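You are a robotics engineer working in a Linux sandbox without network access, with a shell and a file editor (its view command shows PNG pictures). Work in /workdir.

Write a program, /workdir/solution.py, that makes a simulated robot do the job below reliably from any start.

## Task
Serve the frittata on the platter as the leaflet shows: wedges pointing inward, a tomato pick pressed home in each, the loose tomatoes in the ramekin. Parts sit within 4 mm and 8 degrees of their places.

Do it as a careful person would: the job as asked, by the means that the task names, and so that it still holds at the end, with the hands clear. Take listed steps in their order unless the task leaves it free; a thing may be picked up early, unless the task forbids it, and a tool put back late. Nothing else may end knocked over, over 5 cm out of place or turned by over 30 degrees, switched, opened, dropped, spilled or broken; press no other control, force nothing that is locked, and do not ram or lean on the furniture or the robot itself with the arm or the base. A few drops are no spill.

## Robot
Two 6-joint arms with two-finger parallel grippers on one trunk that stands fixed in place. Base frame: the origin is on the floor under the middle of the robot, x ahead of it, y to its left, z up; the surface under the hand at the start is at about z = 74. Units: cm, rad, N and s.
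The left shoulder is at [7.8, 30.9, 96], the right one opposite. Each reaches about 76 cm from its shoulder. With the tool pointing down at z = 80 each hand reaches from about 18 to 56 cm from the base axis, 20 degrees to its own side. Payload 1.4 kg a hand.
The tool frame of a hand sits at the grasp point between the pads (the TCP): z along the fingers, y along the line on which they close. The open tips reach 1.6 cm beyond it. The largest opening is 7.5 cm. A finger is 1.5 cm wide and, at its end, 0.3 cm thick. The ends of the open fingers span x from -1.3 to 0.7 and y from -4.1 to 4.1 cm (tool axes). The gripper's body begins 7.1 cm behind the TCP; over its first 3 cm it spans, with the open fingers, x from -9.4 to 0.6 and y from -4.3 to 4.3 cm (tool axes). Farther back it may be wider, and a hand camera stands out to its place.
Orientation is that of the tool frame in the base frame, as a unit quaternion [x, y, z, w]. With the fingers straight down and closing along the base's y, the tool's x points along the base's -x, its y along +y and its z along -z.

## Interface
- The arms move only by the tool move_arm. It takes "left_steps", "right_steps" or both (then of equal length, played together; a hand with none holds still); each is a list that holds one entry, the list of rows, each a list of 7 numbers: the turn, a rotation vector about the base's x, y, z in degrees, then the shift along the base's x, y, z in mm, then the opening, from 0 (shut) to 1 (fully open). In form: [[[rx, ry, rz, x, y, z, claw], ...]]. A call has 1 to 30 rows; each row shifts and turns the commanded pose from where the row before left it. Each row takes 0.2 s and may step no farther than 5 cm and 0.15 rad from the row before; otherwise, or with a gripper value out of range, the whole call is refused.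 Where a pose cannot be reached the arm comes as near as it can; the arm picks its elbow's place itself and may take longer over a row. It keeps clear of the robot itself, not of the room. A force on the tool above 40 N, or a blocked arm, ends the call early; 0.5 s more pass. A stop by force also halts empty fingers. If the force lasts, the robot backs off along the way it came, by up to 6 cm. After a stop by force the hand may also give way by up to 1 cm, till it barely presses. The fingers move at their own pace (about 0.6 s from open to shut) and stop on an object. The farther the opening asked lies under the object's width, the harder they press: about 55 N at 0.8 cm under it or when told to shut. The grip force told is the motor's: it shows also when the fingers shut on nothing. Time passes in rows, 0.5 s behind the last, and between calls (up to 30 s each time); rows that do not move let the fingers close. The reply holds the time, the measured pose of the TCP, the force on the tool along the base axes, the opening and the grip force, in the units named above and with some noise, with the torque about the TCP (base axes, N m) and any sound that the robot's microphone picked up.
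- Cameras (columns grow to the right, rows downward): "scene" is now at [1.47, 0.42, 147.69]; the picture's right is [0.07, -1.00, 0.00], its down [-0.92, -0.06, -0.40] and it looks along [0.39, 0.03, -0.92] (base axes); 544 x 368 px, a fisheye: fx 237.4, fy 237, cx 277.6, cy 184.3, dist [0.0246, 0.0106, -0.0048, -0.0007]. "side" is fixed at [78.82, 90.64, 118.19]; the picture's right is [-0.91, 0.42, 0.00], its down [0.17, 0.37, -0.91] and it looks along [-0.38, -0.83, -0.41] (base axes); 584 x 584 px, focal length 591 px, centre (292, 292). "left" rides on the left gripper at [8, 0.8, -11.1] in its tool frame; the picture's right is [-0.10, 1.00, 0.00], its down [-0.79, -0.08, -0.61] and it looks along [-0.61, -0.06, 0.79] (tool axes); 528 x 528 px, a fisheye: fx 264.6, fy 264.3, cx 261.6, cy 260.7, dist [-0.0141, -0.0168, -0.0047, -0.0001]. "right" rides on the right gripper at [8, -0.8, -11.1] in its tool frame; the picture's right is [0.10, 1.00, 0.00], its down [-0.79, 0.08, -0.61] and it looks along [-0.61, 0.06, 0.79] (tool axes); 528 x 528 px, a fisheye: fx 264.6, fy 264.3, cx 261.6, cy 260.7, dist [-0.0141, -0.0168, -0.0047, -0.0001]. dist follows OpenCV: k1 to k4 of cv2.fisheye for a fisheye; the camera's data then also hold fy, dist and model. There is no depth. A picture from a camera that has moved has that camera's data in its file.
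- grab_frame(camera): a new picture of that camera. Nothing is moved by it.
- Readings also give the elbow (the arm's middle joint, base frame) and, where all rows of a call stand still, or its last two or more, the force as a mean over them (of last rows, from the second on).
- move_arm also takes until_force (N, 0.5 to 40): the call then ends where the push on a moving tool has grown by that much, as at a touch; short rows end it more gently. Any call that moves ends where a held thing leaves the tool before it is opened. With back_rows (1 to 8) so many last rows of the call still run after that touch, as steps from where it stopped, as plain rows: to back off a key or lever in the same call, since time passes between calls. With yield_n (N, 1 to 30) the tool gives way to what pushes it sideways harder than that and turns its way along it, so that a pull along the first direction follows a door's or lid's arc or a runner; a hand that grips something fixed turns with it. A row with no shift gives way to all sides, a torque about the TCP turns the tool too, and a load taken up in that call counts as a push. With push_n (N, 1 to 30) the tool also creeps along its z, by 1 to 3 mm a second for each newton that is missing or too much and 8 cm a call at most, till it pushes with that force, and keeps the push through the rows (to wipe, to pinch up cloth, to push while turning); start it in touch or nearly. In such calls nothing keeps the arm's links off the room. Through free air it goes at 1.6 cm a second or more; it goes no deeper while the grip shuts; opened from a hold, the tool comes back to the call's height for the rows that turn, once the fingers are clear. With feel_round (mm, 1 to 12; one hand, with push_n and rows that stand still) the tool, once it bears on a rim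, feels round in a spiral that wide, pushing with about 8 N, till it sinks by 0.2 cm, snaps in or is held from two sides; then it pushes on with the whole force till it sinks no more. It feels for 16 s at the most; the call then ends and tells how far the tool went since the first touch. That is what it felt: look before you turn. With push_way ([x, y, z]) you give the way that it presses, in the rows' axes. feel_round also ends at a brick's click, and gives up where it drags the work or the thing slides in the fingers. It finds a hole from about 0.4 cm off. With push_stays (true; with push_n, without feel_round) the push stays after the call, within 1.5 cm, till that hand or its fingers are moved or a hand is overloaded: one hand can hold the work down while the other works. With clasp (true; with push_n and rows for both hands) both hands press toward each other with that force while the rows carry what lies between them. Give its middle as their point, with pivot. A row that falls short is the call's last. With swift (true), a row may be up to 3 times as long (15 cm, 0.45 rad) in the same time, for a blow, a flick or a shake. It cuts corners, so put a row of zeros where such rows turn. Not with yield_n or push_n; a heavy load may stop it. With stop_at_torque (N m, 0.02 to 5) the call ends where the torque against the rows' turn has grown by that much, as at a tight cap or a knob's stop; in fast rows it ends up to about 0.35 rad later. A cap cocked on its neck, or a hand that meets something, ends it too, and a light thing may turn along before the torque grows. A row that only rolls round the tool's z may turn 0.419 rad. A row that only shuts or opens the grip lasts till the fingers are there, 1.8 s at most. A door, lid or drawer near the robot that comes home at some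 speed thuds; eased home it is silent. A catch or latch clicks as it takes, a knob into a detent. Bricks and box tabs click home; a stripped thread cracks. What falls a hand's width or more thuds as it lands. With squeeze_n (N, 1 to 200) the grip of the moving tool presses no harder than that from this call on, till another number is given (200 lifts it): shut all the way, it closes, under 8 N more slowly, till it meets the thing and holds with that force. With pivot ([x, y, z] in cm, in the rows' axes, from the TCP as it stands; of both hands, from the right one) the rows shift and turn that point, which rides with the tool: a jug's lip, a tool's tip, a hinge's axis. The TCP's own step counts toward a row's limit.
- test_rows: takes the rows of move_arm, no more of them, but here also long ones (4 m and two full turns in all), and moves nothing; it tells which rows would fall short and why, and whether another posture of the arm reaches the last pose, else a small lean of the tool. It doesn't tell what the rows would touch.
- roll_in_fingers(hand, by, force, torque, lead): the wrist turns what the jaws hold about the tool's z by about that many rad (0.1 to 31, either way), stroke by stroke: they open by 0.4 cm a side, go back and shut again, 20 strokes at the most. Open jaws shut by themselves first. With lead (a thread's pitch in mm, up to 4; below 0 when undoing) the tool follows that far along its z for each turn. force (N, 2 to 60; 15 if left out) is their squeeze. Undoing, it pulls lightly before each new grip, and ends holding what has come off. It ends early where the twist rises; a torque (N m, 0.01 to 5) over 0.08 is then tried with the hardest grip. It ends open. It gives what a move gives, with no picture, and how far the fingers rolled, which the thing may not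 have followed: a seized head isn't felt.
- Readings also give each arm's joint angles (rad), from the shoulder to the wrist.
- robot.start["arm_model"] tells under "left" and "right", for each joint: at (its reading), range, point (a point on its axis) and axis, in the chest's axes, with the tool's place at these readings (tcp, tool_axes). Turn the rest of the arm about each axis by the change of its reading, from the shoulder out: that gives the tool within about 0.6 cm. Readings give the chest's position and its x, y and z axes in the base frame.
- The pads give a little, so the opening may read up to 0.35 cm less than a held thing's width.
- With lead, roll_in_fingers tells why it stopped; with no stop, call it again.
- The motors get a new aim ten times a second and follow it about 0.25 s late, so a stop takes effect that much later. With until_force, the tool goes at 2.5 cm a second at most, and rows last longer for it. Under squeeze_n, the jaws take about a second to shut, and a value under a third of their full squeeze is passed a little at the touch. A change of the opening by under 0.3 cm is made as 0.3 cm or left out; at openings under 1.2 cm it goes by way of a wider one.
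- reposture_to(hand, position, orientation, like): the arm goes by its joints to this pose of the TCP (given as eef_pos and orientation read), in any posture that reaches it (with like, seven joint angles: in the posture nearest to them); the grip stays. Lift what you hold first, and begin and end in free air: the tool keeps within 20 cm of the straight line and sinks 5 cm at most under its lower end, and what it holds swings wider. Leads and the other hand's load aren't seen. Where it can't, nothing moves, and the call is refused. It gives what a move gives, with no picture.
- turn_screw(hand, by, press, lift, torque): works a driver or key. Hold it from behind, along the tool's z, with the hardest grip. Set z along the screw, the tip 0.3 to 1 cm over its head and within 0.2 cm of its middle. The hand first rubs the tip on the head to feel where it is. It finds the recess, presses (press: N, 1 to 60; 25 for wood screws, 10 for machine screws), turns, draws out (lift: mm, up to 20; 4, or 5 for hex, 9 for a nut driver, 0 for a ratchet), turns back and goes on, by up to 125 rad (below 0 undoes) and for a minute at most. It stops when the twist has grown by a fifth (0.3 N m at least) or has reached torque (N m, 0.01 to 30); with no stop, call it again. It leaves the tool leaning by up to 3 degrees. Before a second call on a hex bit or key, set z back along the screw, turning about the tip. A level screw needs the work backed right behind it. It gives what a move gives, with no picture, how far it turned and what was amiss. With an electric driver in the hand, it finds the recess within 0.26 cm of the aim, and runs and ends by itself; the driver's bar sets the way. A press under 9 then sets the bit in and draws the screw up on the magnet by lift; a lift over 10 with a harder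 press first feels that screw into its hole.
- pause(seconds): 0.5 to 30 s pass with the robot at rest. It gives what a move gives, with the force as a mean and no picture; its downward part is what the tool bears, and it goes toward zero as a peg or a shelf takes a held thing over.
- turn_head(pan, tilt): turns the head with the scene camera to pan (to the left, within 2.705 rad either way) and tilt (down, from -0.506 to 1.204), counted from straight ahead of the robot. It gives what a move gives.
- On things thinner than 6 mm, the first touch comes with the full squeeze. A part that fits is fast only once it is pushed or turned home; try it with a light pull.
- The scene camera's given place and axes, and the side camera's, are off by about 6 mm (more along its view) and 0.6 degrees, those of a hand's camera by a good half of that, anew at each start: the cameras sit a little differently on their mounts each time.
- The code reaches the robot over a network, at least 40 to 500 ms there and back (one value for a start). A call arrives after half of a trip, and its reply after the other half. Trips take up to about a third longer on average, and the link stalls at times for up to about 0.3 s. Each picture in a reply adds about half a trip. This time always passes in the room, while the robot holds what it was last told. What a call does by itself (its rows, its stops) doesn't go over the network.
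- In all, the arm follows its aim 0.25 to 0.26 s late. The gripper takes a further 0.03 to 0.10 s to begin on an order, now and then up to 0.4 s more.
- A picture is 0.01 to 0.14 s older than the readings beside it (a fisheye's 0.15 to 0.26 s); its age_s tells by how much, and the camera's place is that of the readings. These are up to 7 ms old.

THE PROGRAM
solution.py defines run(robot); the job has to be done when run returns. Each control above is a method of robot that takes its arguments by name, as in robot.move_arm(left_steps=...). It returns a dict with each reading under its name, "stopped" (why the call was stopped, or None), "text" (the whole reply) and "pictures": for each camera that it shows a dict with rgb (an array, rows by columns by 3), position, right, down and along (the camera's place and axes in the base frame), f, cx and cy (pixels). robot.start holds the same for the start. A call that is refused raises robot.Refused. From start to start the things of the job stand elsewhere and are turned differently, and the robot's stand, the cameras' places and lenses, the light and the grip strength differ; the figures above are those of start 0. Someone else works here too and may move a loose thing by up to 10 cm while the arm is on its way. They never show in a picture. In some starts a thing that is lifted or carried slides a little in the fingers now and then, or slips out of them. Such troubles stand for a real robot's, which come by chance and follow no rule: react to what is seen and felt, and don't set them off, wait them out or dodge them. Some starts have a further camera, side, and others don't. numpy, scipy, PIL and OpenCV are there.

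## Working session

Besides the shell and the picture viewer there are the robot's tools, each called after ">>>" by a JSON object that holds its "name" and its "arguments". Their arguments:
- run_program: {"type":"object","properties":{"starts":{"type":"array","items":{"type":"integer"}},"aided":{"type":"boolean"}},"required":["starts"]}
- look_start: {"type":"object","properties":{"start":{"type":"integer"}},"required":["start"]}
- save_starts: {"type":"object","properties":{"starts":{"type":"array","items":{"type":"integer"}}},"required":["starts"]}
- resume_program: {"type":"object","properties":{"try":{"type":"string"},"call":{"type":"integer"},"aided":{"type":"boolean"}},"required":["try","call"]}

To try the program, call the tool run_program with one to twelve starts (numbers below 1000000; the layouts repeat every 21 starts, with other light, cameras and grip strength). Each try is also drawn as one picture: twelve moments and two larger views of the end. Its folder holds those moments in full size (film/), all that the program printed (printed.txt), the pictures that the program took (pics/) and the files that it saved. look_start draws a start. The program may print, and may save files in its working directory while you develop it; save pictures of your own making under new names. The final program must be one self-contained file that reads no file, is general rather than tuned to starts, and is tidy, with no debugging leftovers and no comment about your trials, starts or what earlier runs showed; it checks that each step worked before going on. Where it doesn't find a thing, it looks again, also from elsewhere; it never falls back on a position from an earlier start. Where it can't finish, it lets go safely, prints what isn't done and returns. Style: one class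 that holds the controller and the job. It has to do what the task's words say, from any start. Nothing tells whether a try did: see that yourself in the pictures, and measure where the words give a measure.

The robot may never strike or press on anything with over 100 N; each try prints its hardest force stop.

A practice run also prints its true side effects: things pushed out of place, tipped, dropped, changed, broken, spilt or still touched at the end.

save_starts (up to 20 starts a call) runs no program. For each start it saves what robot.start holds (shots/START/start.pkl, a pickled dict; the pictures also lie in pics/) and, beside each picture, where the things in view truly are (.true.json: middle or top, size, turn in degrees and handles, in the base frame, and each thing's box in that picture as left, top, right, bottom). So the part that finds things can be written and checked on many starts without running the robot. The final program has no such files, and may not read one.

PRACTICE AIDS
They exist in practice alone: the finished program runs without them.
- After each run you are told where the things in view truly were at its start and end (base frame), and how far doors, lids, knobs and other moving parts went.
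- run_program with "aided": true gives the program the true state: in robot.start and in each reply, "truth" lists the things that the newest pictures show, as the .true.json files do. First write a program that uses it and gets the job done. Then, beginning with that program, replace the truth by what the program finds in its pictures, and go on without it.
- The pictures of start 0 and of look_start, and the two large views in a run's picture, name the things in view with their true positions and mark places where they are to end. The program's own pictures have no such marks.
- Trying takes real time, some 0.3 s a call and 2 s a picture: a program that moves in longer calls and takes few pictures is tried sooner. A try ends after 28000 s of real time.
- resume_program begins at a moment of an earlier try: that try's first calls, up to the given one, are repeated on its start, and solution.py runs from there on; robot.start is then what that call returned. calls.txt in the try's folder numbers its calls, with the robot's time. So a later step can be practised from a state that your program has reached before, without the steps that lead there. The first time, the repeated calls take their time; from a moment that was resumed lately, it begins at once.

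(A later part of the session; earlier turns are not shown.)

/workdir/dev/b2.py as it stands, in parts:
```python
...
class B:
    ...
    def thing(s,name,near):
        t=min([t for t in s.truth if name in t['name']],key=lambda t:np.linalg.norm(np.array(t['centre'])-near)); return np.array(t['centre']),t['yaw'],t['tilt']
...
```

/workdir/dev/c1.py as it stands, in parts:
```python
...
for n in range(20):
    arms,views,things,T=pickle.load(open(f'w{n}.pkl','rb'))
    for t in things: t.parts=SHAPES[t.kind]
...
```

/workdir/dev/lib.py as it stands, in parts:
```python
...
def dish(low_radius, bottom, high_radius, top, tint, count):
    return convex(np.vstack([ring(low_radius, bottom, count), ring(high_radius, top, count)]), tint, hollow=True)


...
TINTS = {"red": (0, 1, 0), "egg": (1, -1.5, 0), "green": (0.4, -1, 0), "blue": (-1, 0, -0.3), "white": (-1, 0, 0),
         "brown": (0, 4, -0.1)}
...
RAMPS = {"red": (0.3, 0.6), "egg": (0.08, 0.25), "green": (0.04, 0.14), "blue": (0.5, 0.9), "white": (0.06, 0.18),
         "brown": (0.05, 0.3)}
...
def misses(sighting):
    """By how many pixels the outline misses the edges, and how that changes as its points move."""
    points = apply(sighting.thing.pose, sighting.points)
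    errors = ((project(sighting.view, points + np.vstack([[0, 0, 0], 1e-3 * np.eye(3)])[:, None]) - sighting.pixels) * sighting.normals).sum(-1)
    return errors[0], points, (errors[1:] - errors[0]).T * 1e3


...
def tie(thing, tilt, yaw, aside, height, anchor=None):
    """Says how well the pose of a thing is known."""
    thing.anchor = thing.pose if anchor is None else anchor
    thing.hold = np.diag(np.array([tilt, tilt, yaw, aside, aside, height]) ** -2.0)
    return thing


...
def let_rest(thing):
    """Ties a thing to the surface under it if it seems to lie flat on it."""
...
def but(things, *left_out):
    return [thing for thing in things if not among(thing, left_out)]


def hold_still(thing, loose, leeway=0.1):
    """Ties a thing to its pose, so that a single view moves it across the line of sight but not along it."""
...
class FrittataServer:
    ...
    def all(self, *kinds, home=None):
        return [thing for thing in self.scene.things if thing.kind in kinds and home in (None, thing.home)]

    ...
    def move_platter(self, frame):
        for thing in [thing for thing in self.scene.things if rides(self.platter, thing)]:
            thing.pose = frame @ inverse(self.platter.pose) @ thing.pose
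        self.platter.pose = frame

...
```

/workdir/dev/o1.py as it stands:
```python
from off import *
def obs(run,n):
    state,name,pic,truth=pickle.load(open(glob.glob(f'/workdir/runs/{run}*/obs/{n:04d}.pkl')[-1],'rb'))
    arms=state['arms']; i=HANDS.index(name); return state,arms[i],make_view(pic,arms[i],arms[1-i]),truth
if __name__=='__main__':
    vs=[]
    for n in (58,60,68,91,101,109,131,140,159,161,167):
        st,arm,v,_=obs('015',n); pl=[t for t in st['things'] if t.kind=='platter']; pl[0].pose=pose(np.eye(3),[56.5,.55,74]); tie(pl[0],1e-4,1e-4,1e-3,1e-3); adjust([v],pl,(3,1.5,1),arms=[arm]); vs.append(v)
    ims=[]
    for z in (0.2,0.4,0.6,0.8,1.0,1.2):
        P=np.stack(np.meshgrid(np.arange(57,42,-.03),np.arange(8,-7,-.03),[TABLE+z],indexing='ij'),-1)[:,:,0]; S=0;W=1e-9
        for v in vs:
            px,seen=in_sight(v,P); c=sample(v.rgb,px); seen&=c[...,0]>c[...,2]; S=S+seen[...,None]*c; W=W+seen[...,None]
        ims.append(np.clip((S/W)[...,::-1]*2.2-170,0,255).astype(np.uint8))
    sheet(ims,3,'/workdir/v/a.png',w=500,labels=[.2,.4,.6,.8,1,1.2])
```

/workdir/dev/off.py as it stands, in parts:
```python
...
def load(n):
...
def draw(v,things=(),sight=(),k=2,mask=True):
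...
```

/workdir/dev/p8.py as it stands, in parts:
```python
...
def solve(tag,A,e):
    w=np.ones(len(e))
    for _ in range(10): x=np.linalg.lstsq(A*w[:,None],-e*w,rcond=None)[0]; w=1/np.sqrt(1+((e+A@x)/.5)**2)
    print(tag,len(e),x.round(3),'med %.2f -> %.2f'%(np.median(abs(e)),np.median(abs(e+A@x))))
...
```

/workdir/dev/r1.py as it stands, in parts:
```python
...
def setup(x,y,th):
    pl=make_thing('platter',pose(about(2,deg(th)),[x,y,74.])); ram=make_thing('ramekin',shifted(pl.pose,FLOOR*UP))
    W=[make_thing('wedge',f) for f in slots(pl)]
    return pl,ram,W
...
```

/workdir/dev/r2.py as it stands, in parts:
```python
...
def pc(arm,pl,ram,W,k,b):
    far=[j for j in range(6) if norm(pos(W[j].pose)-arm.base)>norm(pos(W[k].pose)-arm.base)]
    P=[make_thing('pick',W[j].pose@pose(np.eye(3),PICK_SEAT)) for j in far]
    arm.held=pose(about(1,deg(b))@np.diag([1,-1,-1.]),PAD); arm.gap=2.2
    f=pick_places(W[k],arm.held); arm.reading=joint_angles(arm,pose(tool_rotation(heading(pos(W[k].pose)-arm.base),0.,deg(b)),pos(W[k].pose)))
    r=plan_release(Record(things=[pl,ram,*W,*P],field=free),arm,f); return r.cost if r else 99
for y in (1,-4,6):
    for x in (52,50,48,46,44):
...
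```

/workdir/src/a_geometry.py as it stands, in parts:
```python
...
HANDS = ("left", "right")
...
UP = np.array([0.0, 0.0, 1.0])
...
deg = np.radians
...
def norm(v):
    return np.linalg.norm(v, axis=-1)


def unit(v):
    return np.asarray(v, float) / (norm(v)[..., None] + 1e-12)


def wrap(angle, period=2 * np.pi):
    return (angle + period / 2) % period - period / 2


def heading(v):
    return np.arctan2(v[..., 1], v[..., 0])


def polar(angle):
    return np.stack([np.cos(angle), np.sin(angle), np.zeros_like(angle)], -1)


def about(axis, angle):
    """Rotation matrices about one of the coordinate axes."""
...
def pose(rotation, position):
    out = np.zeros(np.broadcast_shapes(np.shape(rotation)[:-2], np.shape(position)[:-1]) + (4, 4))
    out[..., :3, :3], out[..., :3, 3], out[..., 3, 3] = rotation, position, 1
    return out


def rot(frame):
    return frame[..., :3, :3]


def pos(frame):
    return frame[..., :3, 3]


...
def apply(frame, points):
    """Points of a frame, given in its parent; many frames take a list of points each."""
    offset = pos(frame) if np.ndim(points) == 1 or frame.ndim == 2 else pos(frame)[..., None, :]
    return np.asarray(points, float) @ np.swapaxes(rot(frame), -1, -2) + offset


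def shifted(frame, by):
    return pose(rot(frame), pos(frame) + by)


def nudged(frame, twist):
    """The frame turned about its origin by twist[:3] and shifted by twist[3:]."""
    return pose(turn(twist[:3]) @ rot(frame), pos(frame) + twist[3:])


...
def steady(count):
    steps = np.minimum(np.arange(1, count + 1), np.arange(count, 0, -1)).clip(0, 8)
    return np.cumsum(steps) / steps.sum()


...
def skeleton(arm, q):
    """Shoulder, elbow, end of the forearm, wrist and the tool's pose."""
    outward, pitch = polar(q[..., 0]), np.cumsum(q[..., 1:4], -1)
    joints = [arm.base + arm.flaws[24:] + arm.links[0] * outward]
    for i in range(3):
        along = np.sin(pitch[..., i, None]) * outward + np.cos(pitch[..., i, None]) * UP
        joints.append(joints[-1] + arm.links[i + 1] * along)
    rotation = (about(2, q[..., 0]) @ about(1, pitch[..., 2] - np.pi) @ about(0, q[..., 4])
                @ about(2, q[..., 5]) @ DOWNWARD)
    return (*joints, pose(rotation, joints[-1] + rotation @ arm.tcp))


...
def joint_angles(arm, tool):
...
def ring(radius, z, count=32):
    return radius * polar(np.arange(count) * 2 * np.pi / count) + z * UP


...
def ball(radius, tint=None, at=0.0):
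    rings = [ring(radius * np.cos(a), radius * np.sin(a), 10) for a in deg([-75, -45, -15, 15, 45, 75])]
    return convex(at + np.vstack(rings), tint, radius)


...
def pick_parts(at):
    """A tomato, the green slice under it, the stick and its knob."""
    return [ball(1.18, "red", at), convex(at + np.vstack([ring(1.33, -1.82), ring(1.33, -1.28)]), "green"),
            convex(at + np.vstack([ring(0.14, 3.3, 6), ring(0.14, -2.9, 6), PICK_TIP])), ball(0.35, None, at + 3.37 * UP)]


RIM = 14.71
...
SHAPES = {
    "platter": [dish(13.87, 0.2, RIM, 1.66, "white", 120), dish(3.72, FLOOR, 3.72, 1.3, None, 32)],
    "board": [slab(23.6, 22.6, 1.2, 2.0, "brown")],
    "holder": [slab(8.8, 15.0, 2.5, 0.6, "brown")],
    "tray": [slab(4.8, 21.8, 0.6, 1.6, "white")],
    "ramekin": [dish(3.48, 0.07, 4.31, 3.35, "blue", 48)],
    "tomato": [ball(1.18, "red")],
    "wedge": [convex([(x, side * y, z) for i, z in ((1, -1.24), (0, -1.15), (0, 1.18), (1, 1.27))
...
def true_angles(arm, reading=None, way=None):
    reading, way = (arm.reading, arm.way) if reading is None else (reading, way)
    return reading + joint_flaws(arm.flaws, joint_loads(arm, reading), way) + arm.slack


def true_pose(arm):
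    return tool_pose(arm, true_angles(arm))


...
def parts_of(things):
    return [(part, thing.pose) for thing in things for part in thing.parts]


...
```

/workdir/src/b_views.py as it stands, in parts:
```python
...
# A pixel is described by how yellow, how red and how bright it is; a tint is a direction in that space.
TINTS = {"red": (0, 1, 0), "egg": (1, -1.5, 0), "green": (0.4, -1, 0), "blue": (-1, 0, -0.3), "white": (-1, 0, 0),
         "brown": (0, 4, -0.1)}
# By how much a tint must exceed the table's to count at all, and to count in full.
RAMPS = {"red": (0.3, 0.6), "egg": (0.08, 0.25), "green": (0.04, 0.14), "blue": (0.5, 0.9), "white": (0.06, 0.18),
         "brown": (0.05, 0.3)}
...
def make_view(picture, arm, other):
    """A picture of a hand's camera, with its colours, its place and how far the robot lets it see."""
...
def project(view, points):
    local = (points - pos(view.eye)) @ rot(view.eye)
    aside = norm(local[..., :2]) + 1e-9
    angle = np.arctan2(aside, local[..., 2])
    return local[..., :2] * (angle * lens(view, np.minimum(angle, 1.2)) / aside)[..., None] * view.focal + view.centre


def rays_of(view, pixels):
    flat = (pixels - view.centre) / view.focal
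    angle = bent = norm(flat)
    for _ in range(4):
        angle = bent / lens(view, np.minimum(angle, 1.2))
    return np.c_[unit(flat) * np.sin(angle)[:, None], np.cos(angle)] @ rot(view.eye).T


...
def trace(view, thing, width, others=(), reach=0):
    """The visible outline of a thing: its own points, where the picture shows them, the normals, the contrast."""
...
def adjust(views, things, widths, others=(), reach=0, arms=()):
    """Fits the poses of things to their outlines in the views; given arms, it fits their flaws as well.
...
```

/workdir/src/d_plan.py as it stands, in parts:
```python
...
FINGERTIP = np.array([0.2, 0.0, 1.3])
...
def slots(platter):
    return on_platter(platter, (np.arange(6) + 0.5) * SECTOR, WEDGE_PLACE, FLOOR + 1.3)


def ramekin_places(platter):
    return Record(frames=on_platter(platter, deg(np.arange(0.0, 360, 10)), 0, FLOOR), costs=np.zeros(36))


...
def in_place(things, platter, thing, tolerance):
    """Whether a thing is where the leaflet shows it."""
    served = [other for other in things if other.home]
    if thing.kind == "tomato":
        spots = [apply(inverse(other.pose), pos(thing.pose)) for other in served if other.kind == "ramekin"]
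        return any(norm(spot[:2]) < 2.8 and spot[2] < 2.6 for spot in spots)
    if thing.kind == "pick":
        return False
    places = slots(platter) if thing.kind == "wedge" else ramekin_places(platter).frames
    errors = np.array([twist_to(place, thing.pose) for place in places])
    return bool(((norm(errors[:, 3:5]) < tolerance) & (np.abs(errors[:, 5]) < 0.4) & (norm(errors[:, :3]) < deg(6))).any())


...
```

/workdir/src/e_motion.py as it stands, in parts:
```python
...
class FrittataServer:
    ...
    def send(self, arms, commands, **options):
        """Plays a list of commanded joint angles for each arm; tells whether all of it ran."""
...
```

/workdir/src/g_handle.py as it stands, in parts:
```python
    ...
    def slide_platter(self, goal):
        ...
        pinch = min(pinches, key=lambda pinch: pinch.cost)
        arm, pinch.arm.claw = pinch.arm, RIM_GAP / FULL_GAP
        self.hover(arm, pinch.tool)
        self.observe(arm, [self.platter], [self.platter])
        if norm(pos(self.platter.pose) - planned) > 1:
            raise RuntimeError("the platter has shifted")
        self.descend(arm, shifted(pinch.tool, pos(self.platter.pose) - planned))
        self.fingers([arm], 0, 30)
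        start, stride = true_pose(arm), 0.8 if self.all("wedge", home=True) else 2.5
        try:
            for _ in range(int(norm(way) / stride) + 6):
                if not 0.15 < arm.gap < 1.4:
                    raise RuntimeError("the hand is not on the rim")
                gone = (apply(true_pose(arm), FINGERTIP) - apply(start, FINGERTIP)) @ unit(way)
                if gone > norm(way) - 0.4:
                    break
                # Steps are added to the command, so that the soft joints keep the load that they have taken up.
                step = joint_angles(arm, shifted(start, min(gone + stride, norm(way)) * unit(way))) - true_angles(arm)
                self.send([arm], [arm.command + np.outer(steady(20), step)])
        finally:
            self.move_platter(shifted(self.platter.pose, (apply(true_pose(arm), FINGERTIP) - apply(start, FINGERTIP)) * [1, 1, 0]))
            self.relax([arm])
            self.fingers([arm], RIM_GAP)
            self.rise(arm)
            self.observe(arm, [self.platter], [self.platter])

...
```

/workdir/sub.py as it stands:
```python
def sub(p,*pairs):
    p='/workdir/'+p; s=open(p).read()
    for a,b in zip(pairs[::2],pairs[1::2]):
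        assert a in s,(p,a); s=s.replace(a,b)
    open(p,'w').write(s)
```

View /workdir/v/a.png

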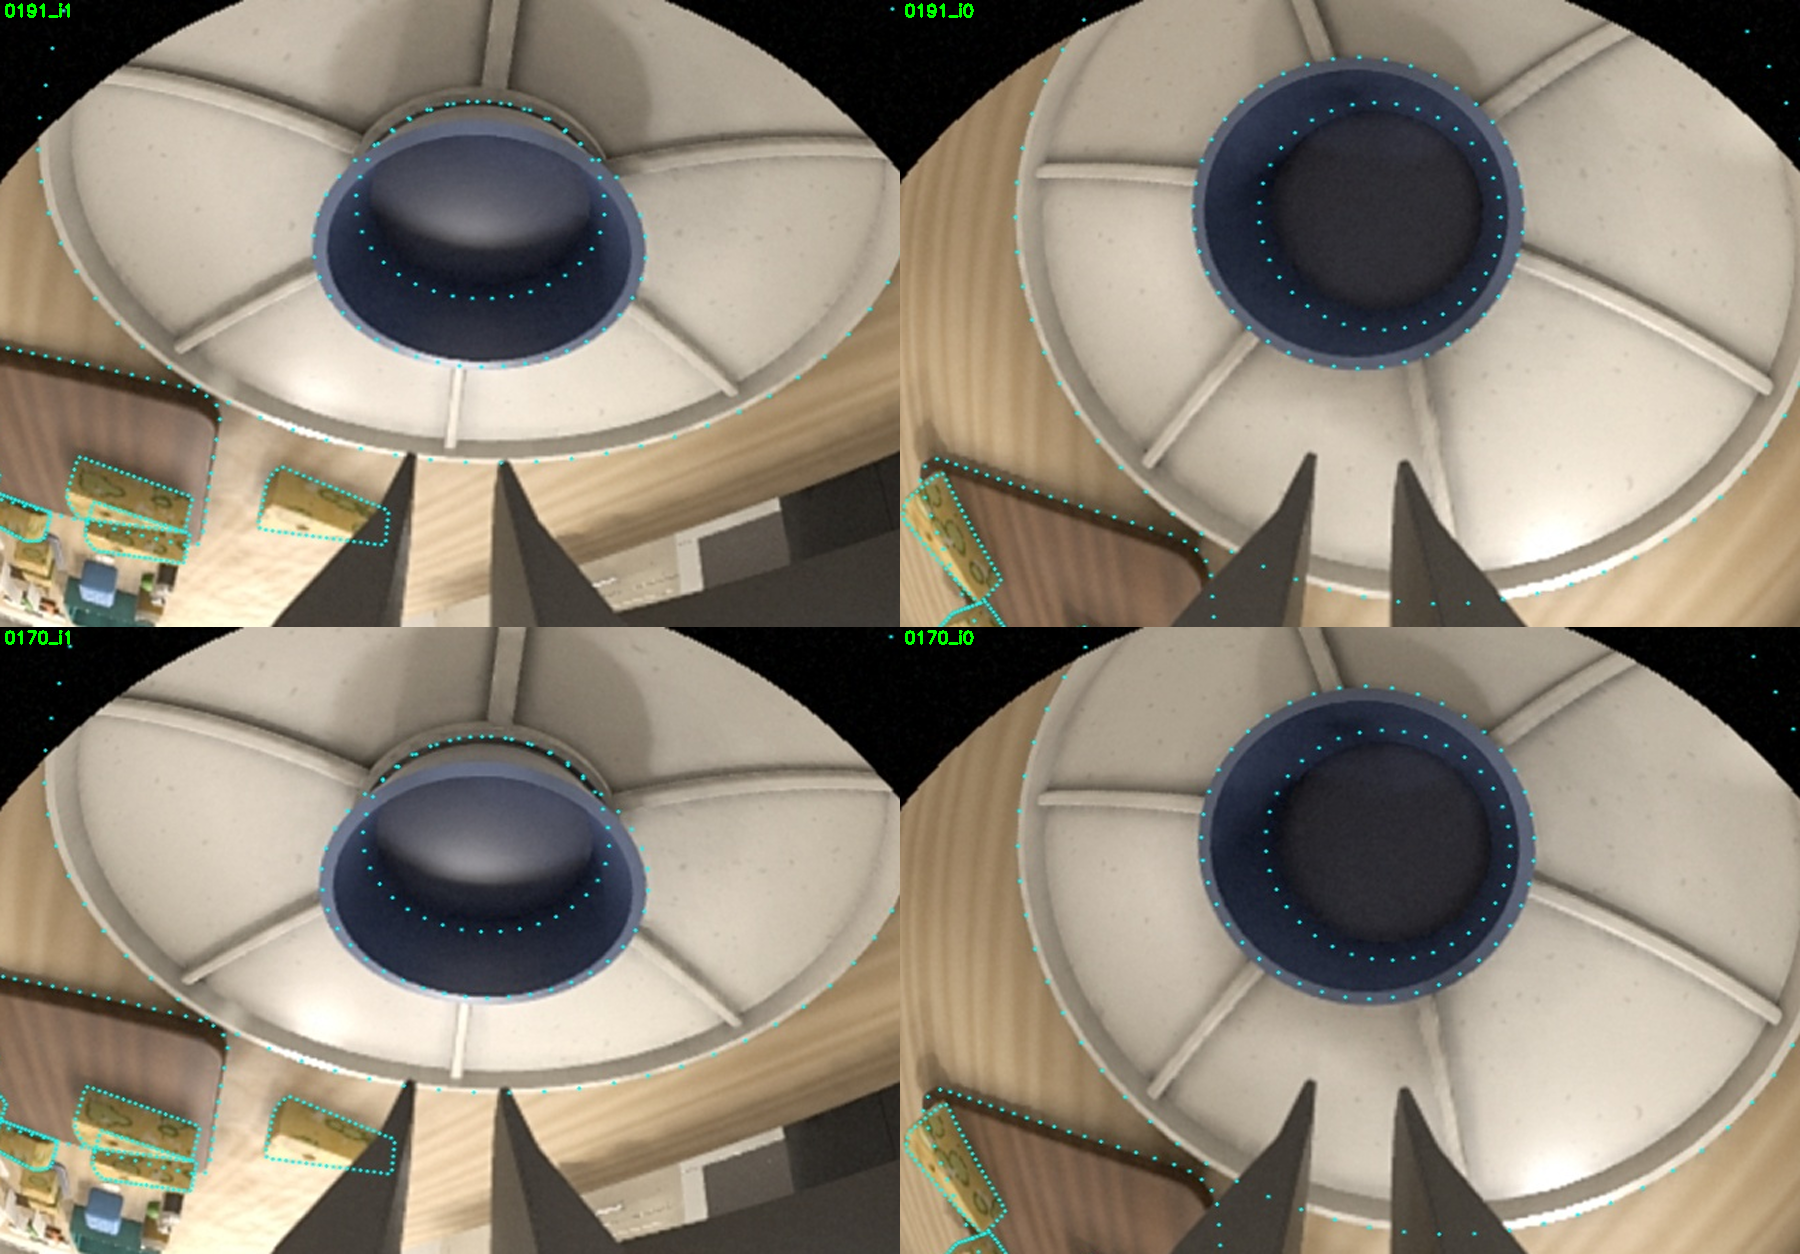

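```bash
cd /workdir/dev && cat > c5.py <<'EOF'
from o1 import *
def true_frame(t,truth):
    m=[u for u in truth if u['name'].endswith(t.kind) and norm(np.array(u['centre'])[:2]-pos(t.pose)[:2])<1.2]
    if not m or (m[0]['tilt']>0 and t.kind!='tomato'): return None
    c=np.array(m[0]['centre'],float)
    if t.kind=='wedge':
        if abs(wrap(deg(m[0]['yaw'])-heading(t.pose[:3,0])))>.1 or c[2]>76.6: return None
        return pose(about(2,deg(m[0]['yaw'])),c)
    if t.kind=='platter': c[2]=74
    if t.kind=='ramekin':
        if c[2]>76.55: return None
        c[2]=74 if c[2]<76 else 74.8
    return pose(np.eye(3),c)
data=[]
def add(v,things,truth,close,skip=()):
    S=[];off=[]
    for t in things:
        if t.kind in ('platter','wedge','ramekin','tomato') and norm(pos(t.pose)-pos(v.eye))<42:
            T=true_frame(t,truth)
            if T is None: continue
            old=t.pose; o=[*but(things,t),*skip]; adjust([v],[hold_still(t,False,.3)],(3,1.5),o); s=trace(v,t,1.5,parts_of(o)); t.pose=old
            if s and t.match>.6 and t.shown>20: k=s.strength>.12; S.append((t.kind,T,rays_of(v,s.pixels[k])-0)); off.append(pos(T)-pos(old))
    if len(S)>=2 and any(s[0]=='platter' for s in S): data.append((shifted(v.eye,np.mean(off,0)),[(k,T,r@rot(v.eye)) for k,T,r in S],close))
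for n in range(20):
    arms,views,things,T=pickle.load(open(f'w{n}.pkl','rb'))
    for t in things: t.parts=SHAPES[t.kind]
    for v,u in zip(views,load(n)[2]):
        v=copy.copy(v); v.rgb,v.colour,v.depth=u.rgb,u.colour,u.depth; add(v,things,T,0)
print(len(data))
for f in sorted(glob.glob('/workdir/runs/0[23]*/obs/*.pkl')):
    if f[14:17]<'021': continue
    state,name,pic,truth=pickle.load(open(f,'rb')); arms=state['arms']; i=HANDS.index(name); a=arms[i]; v=make_view(pic,a,arms[1-i])
    for u in state['things']+[a.load]*bool(a.load): u.parts=SHAPES[u.kind]
    if a.load: a.load.pose=v.tool@a.held
    add(v,state['things'],truth,1,[a.load]*bool(a.load))
print(len(data)); pickle.dump(data,open('c5.pkl','wb'))
EOF
python c5.py; cat > c6.py <<'EOF'
from o1 import *
data=pickle.load(open('c5.pkl','rb'))
P0=dict(R=14.71,zw=1.55,dR=.1,zt=1.66,r0=13.87, aR=4.31,azw=3.25,adR=.05,azt=3.35,ar0=3.48, ws=1.,wh=1.,wx=0.,wz=0.,tr=1.18,bias=0.)
sig=np.array([.1]*10+[.02,.02,.1,.1,.05,.5]); names=list(P0); p=np.array(list(P0.values())); p0=p.copy()
W=SHAPES['wedge'][0].points
def pts(kind,p):
    d=dict(zip(names,p))
    if kind=='platter': return np.vstack([ring(d['r0'],.2,120),ring(d['R'],d['zw'],120),ring(d['R']-d['dR'],d['zt'],120)])
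    if kind=='ramekin': return np.vstack([ring(d['ar0'],.07,48),ring(d['aR'],d['azw'],48),ring(d['aR']-d['adR'],d['azt'],48)])
    if kind=='wedge': return W*[d['ws'],d['ws'],d['wh']]+[d['wx'],0,d['wz']]
    return d['tr']
own={'platter':range(5),'ramekin':range(5,10),'wedge':range(10,14),'tomato':[14]}
def resid(P,T,E,rays):
    eye=pos(E); rays=rays@rot(E).T
    if np.isscalar(P): a=pos(T)-eye; return (np.arccos(rays@unit(a))-np.arcsin(P/norm(a)))*264
    Wp=apply(T,P)-eye; ah=unit(unit(Wp).mean(0))
    if len(P)>300: ah=-UP
    r=unit(np.cross(ah,[.3,.5,.8])); d=np.cross(ah,r)
    H=Wp[cv2.convexHull((Wp@np.c_[r,d]/(Wp@ah)[:,None]).astype(np.float32),returnPoints=False)[:,0]]
    N=unit(np.cross(H,np.roll(H,-1,0))); N*=-np.sign(N@unit(Wp.mean(0)))[:,None]
    return (rays@N.T).max(1)*264
tw=np.zeros((len(data),6)); cs=np.array([.02]*3+[.5]*3)
for it in range(6):
    A=np.diag(sig**-2.); b=-(p-p0)/sig**2; back=[]; st={}
    base={k:pts(k,p) for k in own}; var={k:[pts(k,p+1e-3*np.eye(len(p))[j]) for j in own[k]] for k in own}
    for i,(E,S,close) in enumerate(data):
        E=nudged(E,tw[i]); Es=[nudged(E,1e-4*x) for x in np.eye(6)]; e=[];J=[];K=[]
        for k,T,rays in S:
            r=resid(base[k],T,E,rays); j=np.zeros((len(r),len(p))); j[:,-1]=-1
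            if it>1: j[:,list(own[k])]=np.array([resid(Q,T,E,rays)-r for Q in var[k]]).T*1e3
            K.append(np.array([resid(base[k],T,x,rays)-r for x in Es]).T*1e4); J.append(j); e.append(r-p[-1]); st.setdefault(k,[]).extend(r-p[-1])
        e,J,K=np.hstack(e),np.vstack(J),np.vstack(K); w=1/(1+(e/(3 if it<1 else 1))**2)/.7**2/10
        C=np.linalg.inv(K.T@(K*w[:,None])+np.diag(cs**-2.)); B=J.T@(K*w[:,None]); g=K.T@(w*e)+tw[i]/cs**2
        A+=J.T@(J*w[:,None])-B@C@B.T; b-=J.T@(w*e)-B@C@g; back.append((C,B,g))
    d=np.linalg.solve(A,b); p=p+d
    for i,(C,B,g) in enumerate(back): tw[i]-=C@(g+B.T@d)
    if it>0: print(dict(zip(names,p.round(3).tolist())),{k:round(float(np.median(np.abs(x))),2) for k,x in st.items()},flush=True)
print(np.sqrt(np.diag(np.linalg.inv(A))).round(3).tolist())
EOF
python c6.py
```

```text
221
771
{'R': 14.71, 'zw': 1.55, 'dR': 0.1, 'zt': 1.66, 'r0': 13.87, 'aR': 4.31, 'azw': 3.25, 'adR': 0.05, 'azt': 3.35, 'ar0': 3.48, 'ws': 1.0, 'wh': 1.0, 'wx': 0.0, 'wz': 0.0, 'tr': 1.18, 'bias': 0.004} {'platter': 0.25, 'wedge': 0.41, 'tomato': 0.36, 'ramekin': 0.59}
{'R': 14.711, 'zw': 1.571, 'dR': 0.032, 'zt': 1.618, 'r0': 13.844, 'aR': 4.297, 'azw': 3.298, 'adR': 0.028, 'azt': 3.284, 'ar0': 3.511, 'ws': 1.009, 'wh': 1.013, 'wx': -0.014, 'wz': -0.049, 'tr': 1.166, 'bias': -0.122} {'platter': 0.21, 'wedge': 0.35, 'tomato': 0.37, 'ramekin': 0.57}
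{'R': 14.71, 'zw': 1.571, 'dR': 0.022, 'zt': 1.61, 'r0': 13.837, 'aR': 4.292, 'azw': 3.268, 'adR': 0.05, 'azt': 3.35, 'ar0': 3.512, 'ws': 1.012, 'wh': 1.017, 'wx': -0.017, 'wz': -0.062, 'tr': 1.164, 'bias': -0.159} {'platter': 0.17, 'wedge': 0.31, 'tomato': 0.21, 'ramekin': 0.58}
{'R': 14.71, 'zw': 1.57, 'dR': 0.019, 'zt': 1.608, 'r0': 13.833, 'aR': 4.292, 'azw': 3.286, 'adR': 0.036, 'azt': 3.292, 'ar0': 3.512, 'ws': 1.013, 'wh': 1.019, 'wx': -0.017, 'wz': -0.066, 'tr': 1.165, 'bias': -0.173} {'platter': 0.17, 'wedge': 0.3, 'tomato': 0.2, 'ramekin': 0.67}
{'R': 14.709, 'zw': 1.569, 'dR': 0.016, 'zt': 1.605, 'r0': 13.831, 'aR': 4.29, 'azw': 3.266, 'adR': 0.053, 'azt': 3.311, 'ar0': 3.51, 'ws': 1.013, 'wh': 1.019, 'wx': -0.017, 'wz': -0.068, 'tr': 1.165, 'bias': -0.178} {'platter': 0.17, 'wedge': 0.3, 'tomato': 0.2, 'ramekin': 0.57}
[0.003, 0.008, 0.009, 0.01, 0.007, 0.005, 0.008, 0.098, 0.034, 0.008, 0.001, 0.002, 0.003, 0.007, 0.003, 0.024]
```

```bash
cd /workdir/dev && python - <<'EOF'
src=open('c6.py').read().replace('range(6):\n    A=','range(3):\n    A='); exec(src)
import collections
R=collections.defaultdict(list); per=[]
for i,(E,S,close) in enumerate(data):
    E=nudged(E,tw[i])
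    for k,T,rays in S:
        if k=='ramekin':
            r=resid(pts(k,p),T,E,rays)-p[-1]; w=rays@rot(E).T; top=pos(T)+3.3*UP; hit=pos(E)+w*((top[2]-E[2,3])/w[:,2])[:,None]-top; d=norm(top-pos(E))
            rel=np.abs(wrap(heading(hit)-heading(top-pos(E)))); el=np.degrees(np.arcsin((E[2,3]-top[2])/d))
            for a,x in zip(rel,r): R[(int(el//25)*25,int(np.degrees(a)//45)*45)].append(x*d/264)
            if el>45:
                ok=(np.abs(norm(hit)-4.3)<.4)
                if ok.sum()>30: sol=np.linalg.lstsq(np.c_[polar(heading(hit[ok]))[:,:2],np.ones(ok.sum())],norm(hit[ok]),rcond=None); per.append([*pos(T),*sol[0],np.sqrt(sol[1][0]/ok.sum())])
for k in sorted(R): print(k,len(R[k]),np.percentile(R[k],[25,50,75]).round(2))
print(np.array(per)[::3])
st,a,v,tr=obs('030',172); print([u for u in tr if 'ram' in u['name'] or 'plat' in u['name']])
EOF
```

```text
{'R': 14.71, 'zw': 1.55, 'dR': 0.1, 'zt': 1.66, 'r0': 13.87, 'aR': 4.31, 'azw': 3.25, 'adR': 0.05, 'azt': 3.35, 'ar0': 3.48, 'ws': 1.0, 'wh': 1.0, 'wx': 0.0, 'wz': 0.0, 'tr': 1.18, 'bias': 0.004} {'platter': 0.25, 'wedge': 0.41, 'tomato': 0.36, 'ramekin': 0.59}
{'R': 14.711, 'zw': 1.571, 'dR': 0.032, 'zt': 1.618, 'r0': 13.844, 'aR': 4.297, 'azw': 3.298, 'adR': 0.028, 'azt': 3.284, 'ar0': 3.511, 'ws': 1.009, 'wh': 1.013, 'wx': -0.014, 'wz': -0.049, 'tr': 1.166, 'bias': -0.122} {'platter': 0.21, 'wedge': 0.35, 'tomato': 0.37, 'ramekin': 0.57}
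[0.003, 0.008, 0.016, 0.013, 0.006, 0.005, 0.016, 0.01, 0.01, 0.008, 0.001, 0.002, 0.003, 0.007, 0.003, 0.025]
(0, 0) 997 [-0.02 -0.01  0.01]
(0, 45) 623 [-0.09 -0.05 -0.01]
(0, 90) 415 [-0.1  -0.04  0.  ]
(0, 135) 844 [-0.18 -0.1  -0.02]
(25, 0) 2831 [-0.06 -0.03 -0.  ]
(25, 45) 2380 [-0.12 -0.02  0.03]
(25, 90) 2083 [-0.05 -0.01  0.03]
(25, 135) 2913 [-0.08 -0.    0.06]
(50, 0) 810 [-0.09 -0.01  0.02]
(50, 45) 792 [-0.06 -0.03  0.01]
(50, 90) 608 [-0.02 -0.    0.02]
(50, 135) 293 [-0.05  0.01  0.05]
(75, 0) 50 [-0.06 -0.04  0.01]
(75, 45) 37 [-0.07 -0.05 -0.02]
(75, 90) 9 [-0.01 -0.    0.02]
[[ 66.4  -20.9   74.    -0.16  -0.02   4.27   0.08]
 [ 66.6  -25.5   74.    -0.14  -0.     4.29   0.09]
 [ 66.   -19.8   74.    -0.14  -0.06   4.29   0.09]
 [ 65.9  -27.2   74.    -0.12  -0.12   4.31   0.09]
 [ 67.7  -25.4   74.    -0.18  -0.07   4.3    0.09]
 [ 48.4    0.5   74.8    0.03   0.01   4.26   0.07]
 [ 48.4    0.5   74.8   -0.    -0.02   4.25   0.07]
 [ 48.4    0.5   74.8   -0.01  -0.02   4.24   0.07]
 [ 48.4    0.5   74.8    0.01   0.01   4.26   0.07]
 [ 48.4    0.5   74.8    0.05  -0.04   4.22   0.07]
 [ 48.4    0.5   74.8   -0.04   0.01   4.25   0.06]
 [ 48.4    0.5   74.8    0.05  -0.06   4.26   0.11]
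 [ 48.4    0.5   74.8   -0.05   0.01   4.26   0.07]
 [ 48.4    0.5   74.8    0.01  -0.15   4.22   0.07]
 [ 48.4    0.5   74.8    0.06   0.02   4.23   0.07]
 [ 48.4    0.5   74.8    0.02  -0.02   4.24   0.07]
 [ 42.6    1.9   74.8    0.01  -0.1    4.28   0.12]
 [ 42.6    1.7   74.8    0.    -0.04   4.24   0.07]
 [ 42.6    1.7   74.8    0.05  -0.01   4.25   0.06]]
[{'name': 'serving platter', 'centre': [42.6, 1.8, 74.8], 'size': [29.4, 29.4, 1.6], 'yaw': -87.0, 'tilt': 0, 'foot_top_z': [74.0, 75.6]}, {'name': 'salad ramekin', 'centre': [42.6, 1.9, 76.5], 'size': [8.6, 8.6, 3.4], 'yaw': -72.0, 'tilt': 0, 'foot_top_z': [74.8, 78.2]}]
```

```bash
cd /workdir/dev && python - <<'EOF'
from o1 import *
ims=[]
for run,n in (('030',172),('030',150),('029',357)):
    st,a,v,tr=obs(run,n); th=st['things']; t=[u for u in th if u.kind=='ramekin'][0]
    s=adjust([v],[let_rest(t)],(3,1.5,1.2),but(th,t)); im=draw(v,[],s,k=3,mask=False); c=np.int32(project(v,pos(t.pose)+2*UP)*3).clip(330,1200); ims.append(im[c[1]-330:c[1]+330,c[0]-330:c[0]+330]); print(t.match)
cv2.imwrite('/workdir/v/a.png',np.hstack(ims))
EOF
```

```text
0.6708860759493671
0.8024691358024691
0.6938775510204082
```

View /workdir/v/a.png

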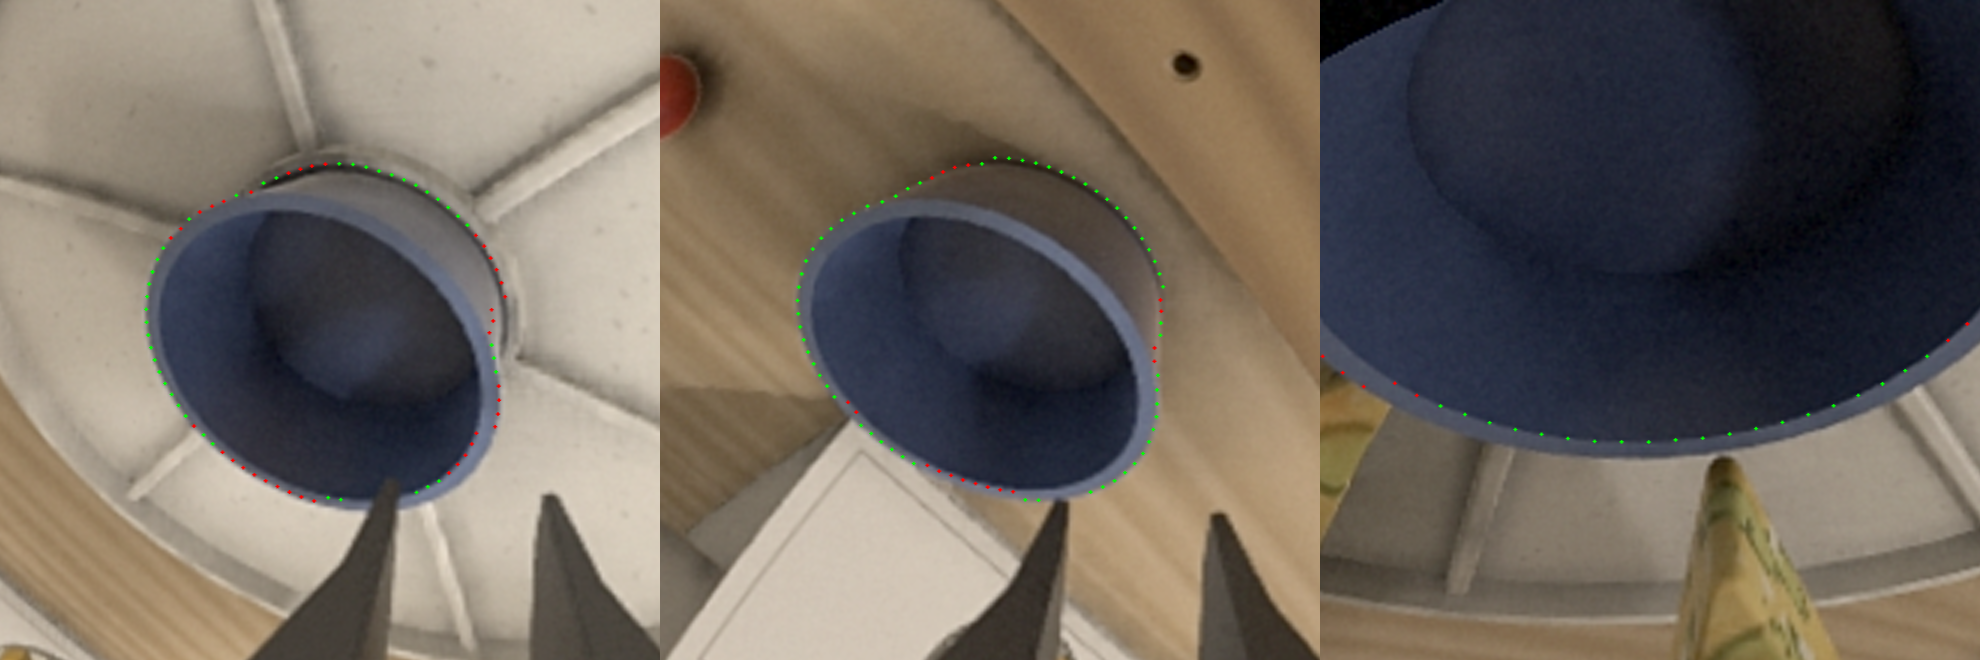

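```bash
cd /workdir/dev && cat > c7.py <<'EOF'
from o1 import *
import lib
cases=[]
for f in sorted(glob.glob('/workdir/runs/0[23]*/obs/*.pkl')):
    if f[14:17]<'021': continue
    state,name,pic,truth=pickle.load(open(f,'rb')); arms=state['arms']; i=HANDS.index(name); a=arms[i]
    r=[t for t in state['things'] if t.kind=='ramekin']
    if not r or norm(pos(r[0].pose)-pic['position'])>26: continue
    cases.append((state,name,pic,truth))
cases=cases[::max(1,len(cases)//60)]; V=[]
for state,name,pic,truth in cases:
    arms=state['arms']; i=HANDS.index(name); a=arms[i]; v=make_view(pic,a,arms[1-i])
    for u in state['things']+[a.load]*bool(a.load): u.parts=SHAPES[u.kind]
    if a.load: a.load.pose=v.tool@a.held
    V.append((v,state['things'],[a.load]*bool(a.load),0))
for n in (1,4,7,9,10,13,15,18):
    arms,views,things,T=pickle.load(open(f'w{n}.pkl','rb'))
    for t in things: t.parts=SHAPES[t.kind]
    for v,u in zip(views,load(n)[2]):
        if norm(pos(v.eye)-pos([t for t in things if t.kind=='ramekin'][0].pose))<24: v=copy.copy(v); v.rgb,v.colour,v.depth=u.rgb,u.colour,u.depth; V.append((v,things,[],1))
print(len(V))
body=SHAPES['ramekin'][0]; top=dish(4.26,3.17,4.3,3.33,'blue',48)
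for label,tint,ramp,parts in (('old',(-1,0,-.3),(.5,.9),[body]),('a',(-1,0,-.1),(.5,.7),[body]),('b',(-1,0,-.1),(.45,.6),[body]),('c',(-1,0,0),(.42,.56),[body]),('d',(-1,0,-.2),(.5,.65),[body]),
    ('b top',(-1,0,-.1),(.45,.6),[top]),('d top',(-1,0,-.2),(.5,.65),[top])):
    lib.TINTS['blue']=tint; lib.RAMPS['blue']=ramp; out=[]
    for v,things,o,far in V:
        t=copy.copy([u for u in things if u.kind=='ramekin'][0]); t.parts=parts; z=t.pose[2,3]; rest=[u for u in things if u.kind!='ramekin']+o
        s=adjust([v],[tie(t,.003,.001,.5,.5)],(4,2,1.2),rest)
        if s and t.due>25: e=misses(s[0][2])[0]; out.append((far,t.match,np.median(np.abs(e)),t.pose[2,3]-(74 if z<74.4 else 74.8)))
    out=np.array(out); print(label,*[(np.median(out[out[:,0]==f,1:],0),np.percentile(out[out[:,0]==f,1],10).round(2),out[out[:,0]==f,3].std().round(2)) for f in (0,1)])
EOF
python c7.py | sed 's/np.float64//g; s/array//g'
```

```text
69
old (([ 0.85,  0.47, -0.05]), (0.71), (0.14)) (([ 0.97,  0.36, -0.46]), (0.98), (0.0))
a (([ 0.81,  0.47, -0.04]), (0.64), (0.14)) (([ 0.74,  0.39, -0.37]), (0.74), (0.0))
b (([0.83, 0.33, 0.06]), (0.64), (0.16)) (([ 0.77,  0.41, -0.35]), (0.77), (0.0))
c (([0.79, 0.33, 0.09]), (0.56), (0.15)) (([ 0.47,  0.48, -0.02]), (0.48), (0.0))
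d (([0.87, 0.33, 0.03]), (0.67), (0.17)) (([ 0.77,  0.43, -0.26]), (0.77), (0.0))
b top (([0.74, 0.38, 0.1 ]), (0.56), (0.16)) (([ 0.97,  0.22, -0.54]), (0.97), (0.0))
d top (([0.7 , 0.37, 0.09]), (0.55), (0.18)) (([ 0.95,  0.33, -0.54]), (0.95), (0.0))
```

```bash
cd /workdir && python - <<'EOF'
from sub import sub
sub('src/b_views.py','"blue": (-1, 0, -0.3)','"blue": (-1, 0, -0.2)','"blue": (0.5, 0.9)','"blue": (0.5, 0.65)')
sub('src/a_geometry.py','dish(13.87, 0.2, RIM, 1.66, "white", 120)','dish(13.85, 0.2, RIM, 1.63, "white", 120)','dish(3.48, 0.07, 4.31, 3.35, "blue", 48)','dish(3.5, 0.07, 4.3, 3.34, "blue", 48)','"tomato": [ball(1.18, "red")]','"tomato": [ball(1.17, "red")]','ball(1.18, "red", at)','ball(1.17, "red", at)')
sub('src/d_plan.py','''    places = slots(platter) if thing.kind == "wedge" else ramekin_places(platter).frames
''','''    # The ramekin is centred by its ring as soon as it stands on the floor.
    places, tolerance = (slots(platter), tolerance) if thing.kind == "wedge" else (ramekin_places(platter).frames, 0.45)
''')
sub('src/g_handle.py','''        start, stride = true_pose(arm), 0.8 if self.all("wedge", home=True) else 2.5
        try:
            for _ in range(int(norm(way) / stride) + 6):
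                if not 0.15 < arm.gap < 1.4:
                    raise RuntimeError("the hand is not on the rim")
                gone = (apply(true_pose(arm), FINGERTIP) - apply(start, FINGERTIP)) @ unit(way)
                if gone > norm(way) - 0.4:
                    break
                # Steps are added to the command, so that the soft joints keep the load that they have taken up.
                step = joint_angles(arm, shifted(start, min(gone + stride, norm(way)) * unit(way))) - true_angles(arm)
                self.send([arm], [arm.command + np.outer(steady(20), step)])
        finally:
            self.move_platter(shifted(self.platter.pose, (apply(true_pose(arm), FINGERTIP) - apply(start, FINGERTIP)) * [1, 1, 0]))
''','''        start, frame, gone = true_pose(arm), self.platter.pose, 0.0
        try:
            for _ in range(int(norm(way) / 2.5) + 4):
                # Steps are added to the command, so that the soft joints keep the load that they have taken up.
                step = joint_angles(arm, shifted(start, min(gone + 2.5, norm(way)) * unit(way))) - true_angles(arm)
                if not 0.15 < arm.gap < 1.4 or not self.send([arm], [arm.command + np.outer(steady(10), step)]):
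                    raise RuntimeError("the hand is not on the rim")
                gone = (apply(true_pose(arm), FINGERTIP) - apply(start, FINGERTIP)) @ unit(way)
                self.move_platter(shifted(frame, gone * unit(way)))
                if gone > norm(way) - 0.4:
                    break
        finally:
''')
EOF
./mk.sh dev; cd dev; cat r1.py | head -12; python - <<'EOF'
src=open('r2.py').read().split('for y in (1,-4,6)')[0]; exec(src)
for y in (1,-8.7,6.6):
    for x in (41.5,42.5):
        pl,ram,W=setup(x,y,0)
        for t in [pl,ram,*W]: t.parts=SHAPES[t.kind]
        print(x,y,' '.join('[%d %s]'%(30+60*k,' '.join('%3.1f'%pc(R,pl,ram,W,k,b) for b in (25,32,39,46,53))) for k in range(6)).replace('99.0','  -'),flush=True)
EOF
```

```text
2089 solution.py
from g4 import *
arms,scene=world(0); L,R=arms
free=distance_field(np.zeros(MAP.shape[:2]))
def setup(x,y,th):
    pl=make_thing('platter',pose(about(2,deg(th)),[x,y,74.])); ram=make_thing('ramekin',shifted(pl.pose,FLOOR*UP))
    W=[make_thing('wedge',f) for f in slots(pl)]
    return pl,ram,W
def wcost(arm,pl,ram,W,k):
    g=plan_grasp(Record(things=[pl,ram,*W],field=free),arm,W[k]); 
    return (g.cost,ybt(rot(g.tool),arm,pos(g.tool))[2]) if g else (99,0)
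def pcost(arm,pl,ram,W,k,b=30):
    P=[make_thing('pick',w.pose@pose(np.eye(3),PICK_SEAT)) for w in W]
41.5 1 [30   - 0.2 0.2 0.2 0.2] [90 0.2 0.2 0.2 0.2 0.2] [150 0.2 0.2 0.2 0.2 0.2] [210 0.2 0.2 0.3 0.3 0.3] [270 0.2 0.2 0.2 0.2 0.3] [330 0.2 0.2 0.2 0.2 0.2]
42.5 1 [30   - 0.3 0.2 0.2 0.2] [90 0.3 0.2 0.2 0.2 0.2] [150 0.2 0.2 0.2 0.2 0.2] [210 0.2 0.2 0.2 0.3 0.3] [270 0.2 0.2 0.2 0.2 0.2] [330 0.2 0.2 0.2 0.2 0.2]
41.5 -8.7 [30 0.2 0.2 0.2 0.2 0.2] [90 0.2 0.2 0.2 0.2 0.2] [150 0.2 0.2 0.3 0.3 0.3] [210 0.3 0.3 0.4 0.4 0.6] [270 0.2 0.2 0.2 0.3 0.3] [330 0.2 0.2 0.2 0.2 0.2]
42.5 -8.7 [30 0.2 0.2 0.2 0.2 0.2] [90 0.2 0.2 0.2 0.2 0.2] [150 0.2 0.2 0.2 0.3 0.3] [210 0.2 0.3 0.3 0.4 0.5] [270 0.2 0.2 0.2 0.3 0.3] [330 0.2 0.2 0.2 0.2 0.2]
41.5 6.6 [30   -   - 0.2 0.2 0.2] [90   - 0.4 0.2 0.2 0.2] [150 0.2 0.2 0.2 0.2 0.2] [210 0.2 0.2 0.2 0.2 0.3] [270 0.2 0.2 0.2 0.2 0.2] [330 0.2 0.2 0.2 0.2 0.2]
42.5 6.6 [30   -   - 0.3 0.2 0.2] [90   - 0.6 0.2 0.2 0.2] [150 0.2 0.2 0.2 0.2 0.2] [210 0.2 0.2 0.2 0.2 0.3] [270 0.2 0.2 0.2 0.2 0.2] [330 0.3 0.2 0.2 0.2 0.2]
```

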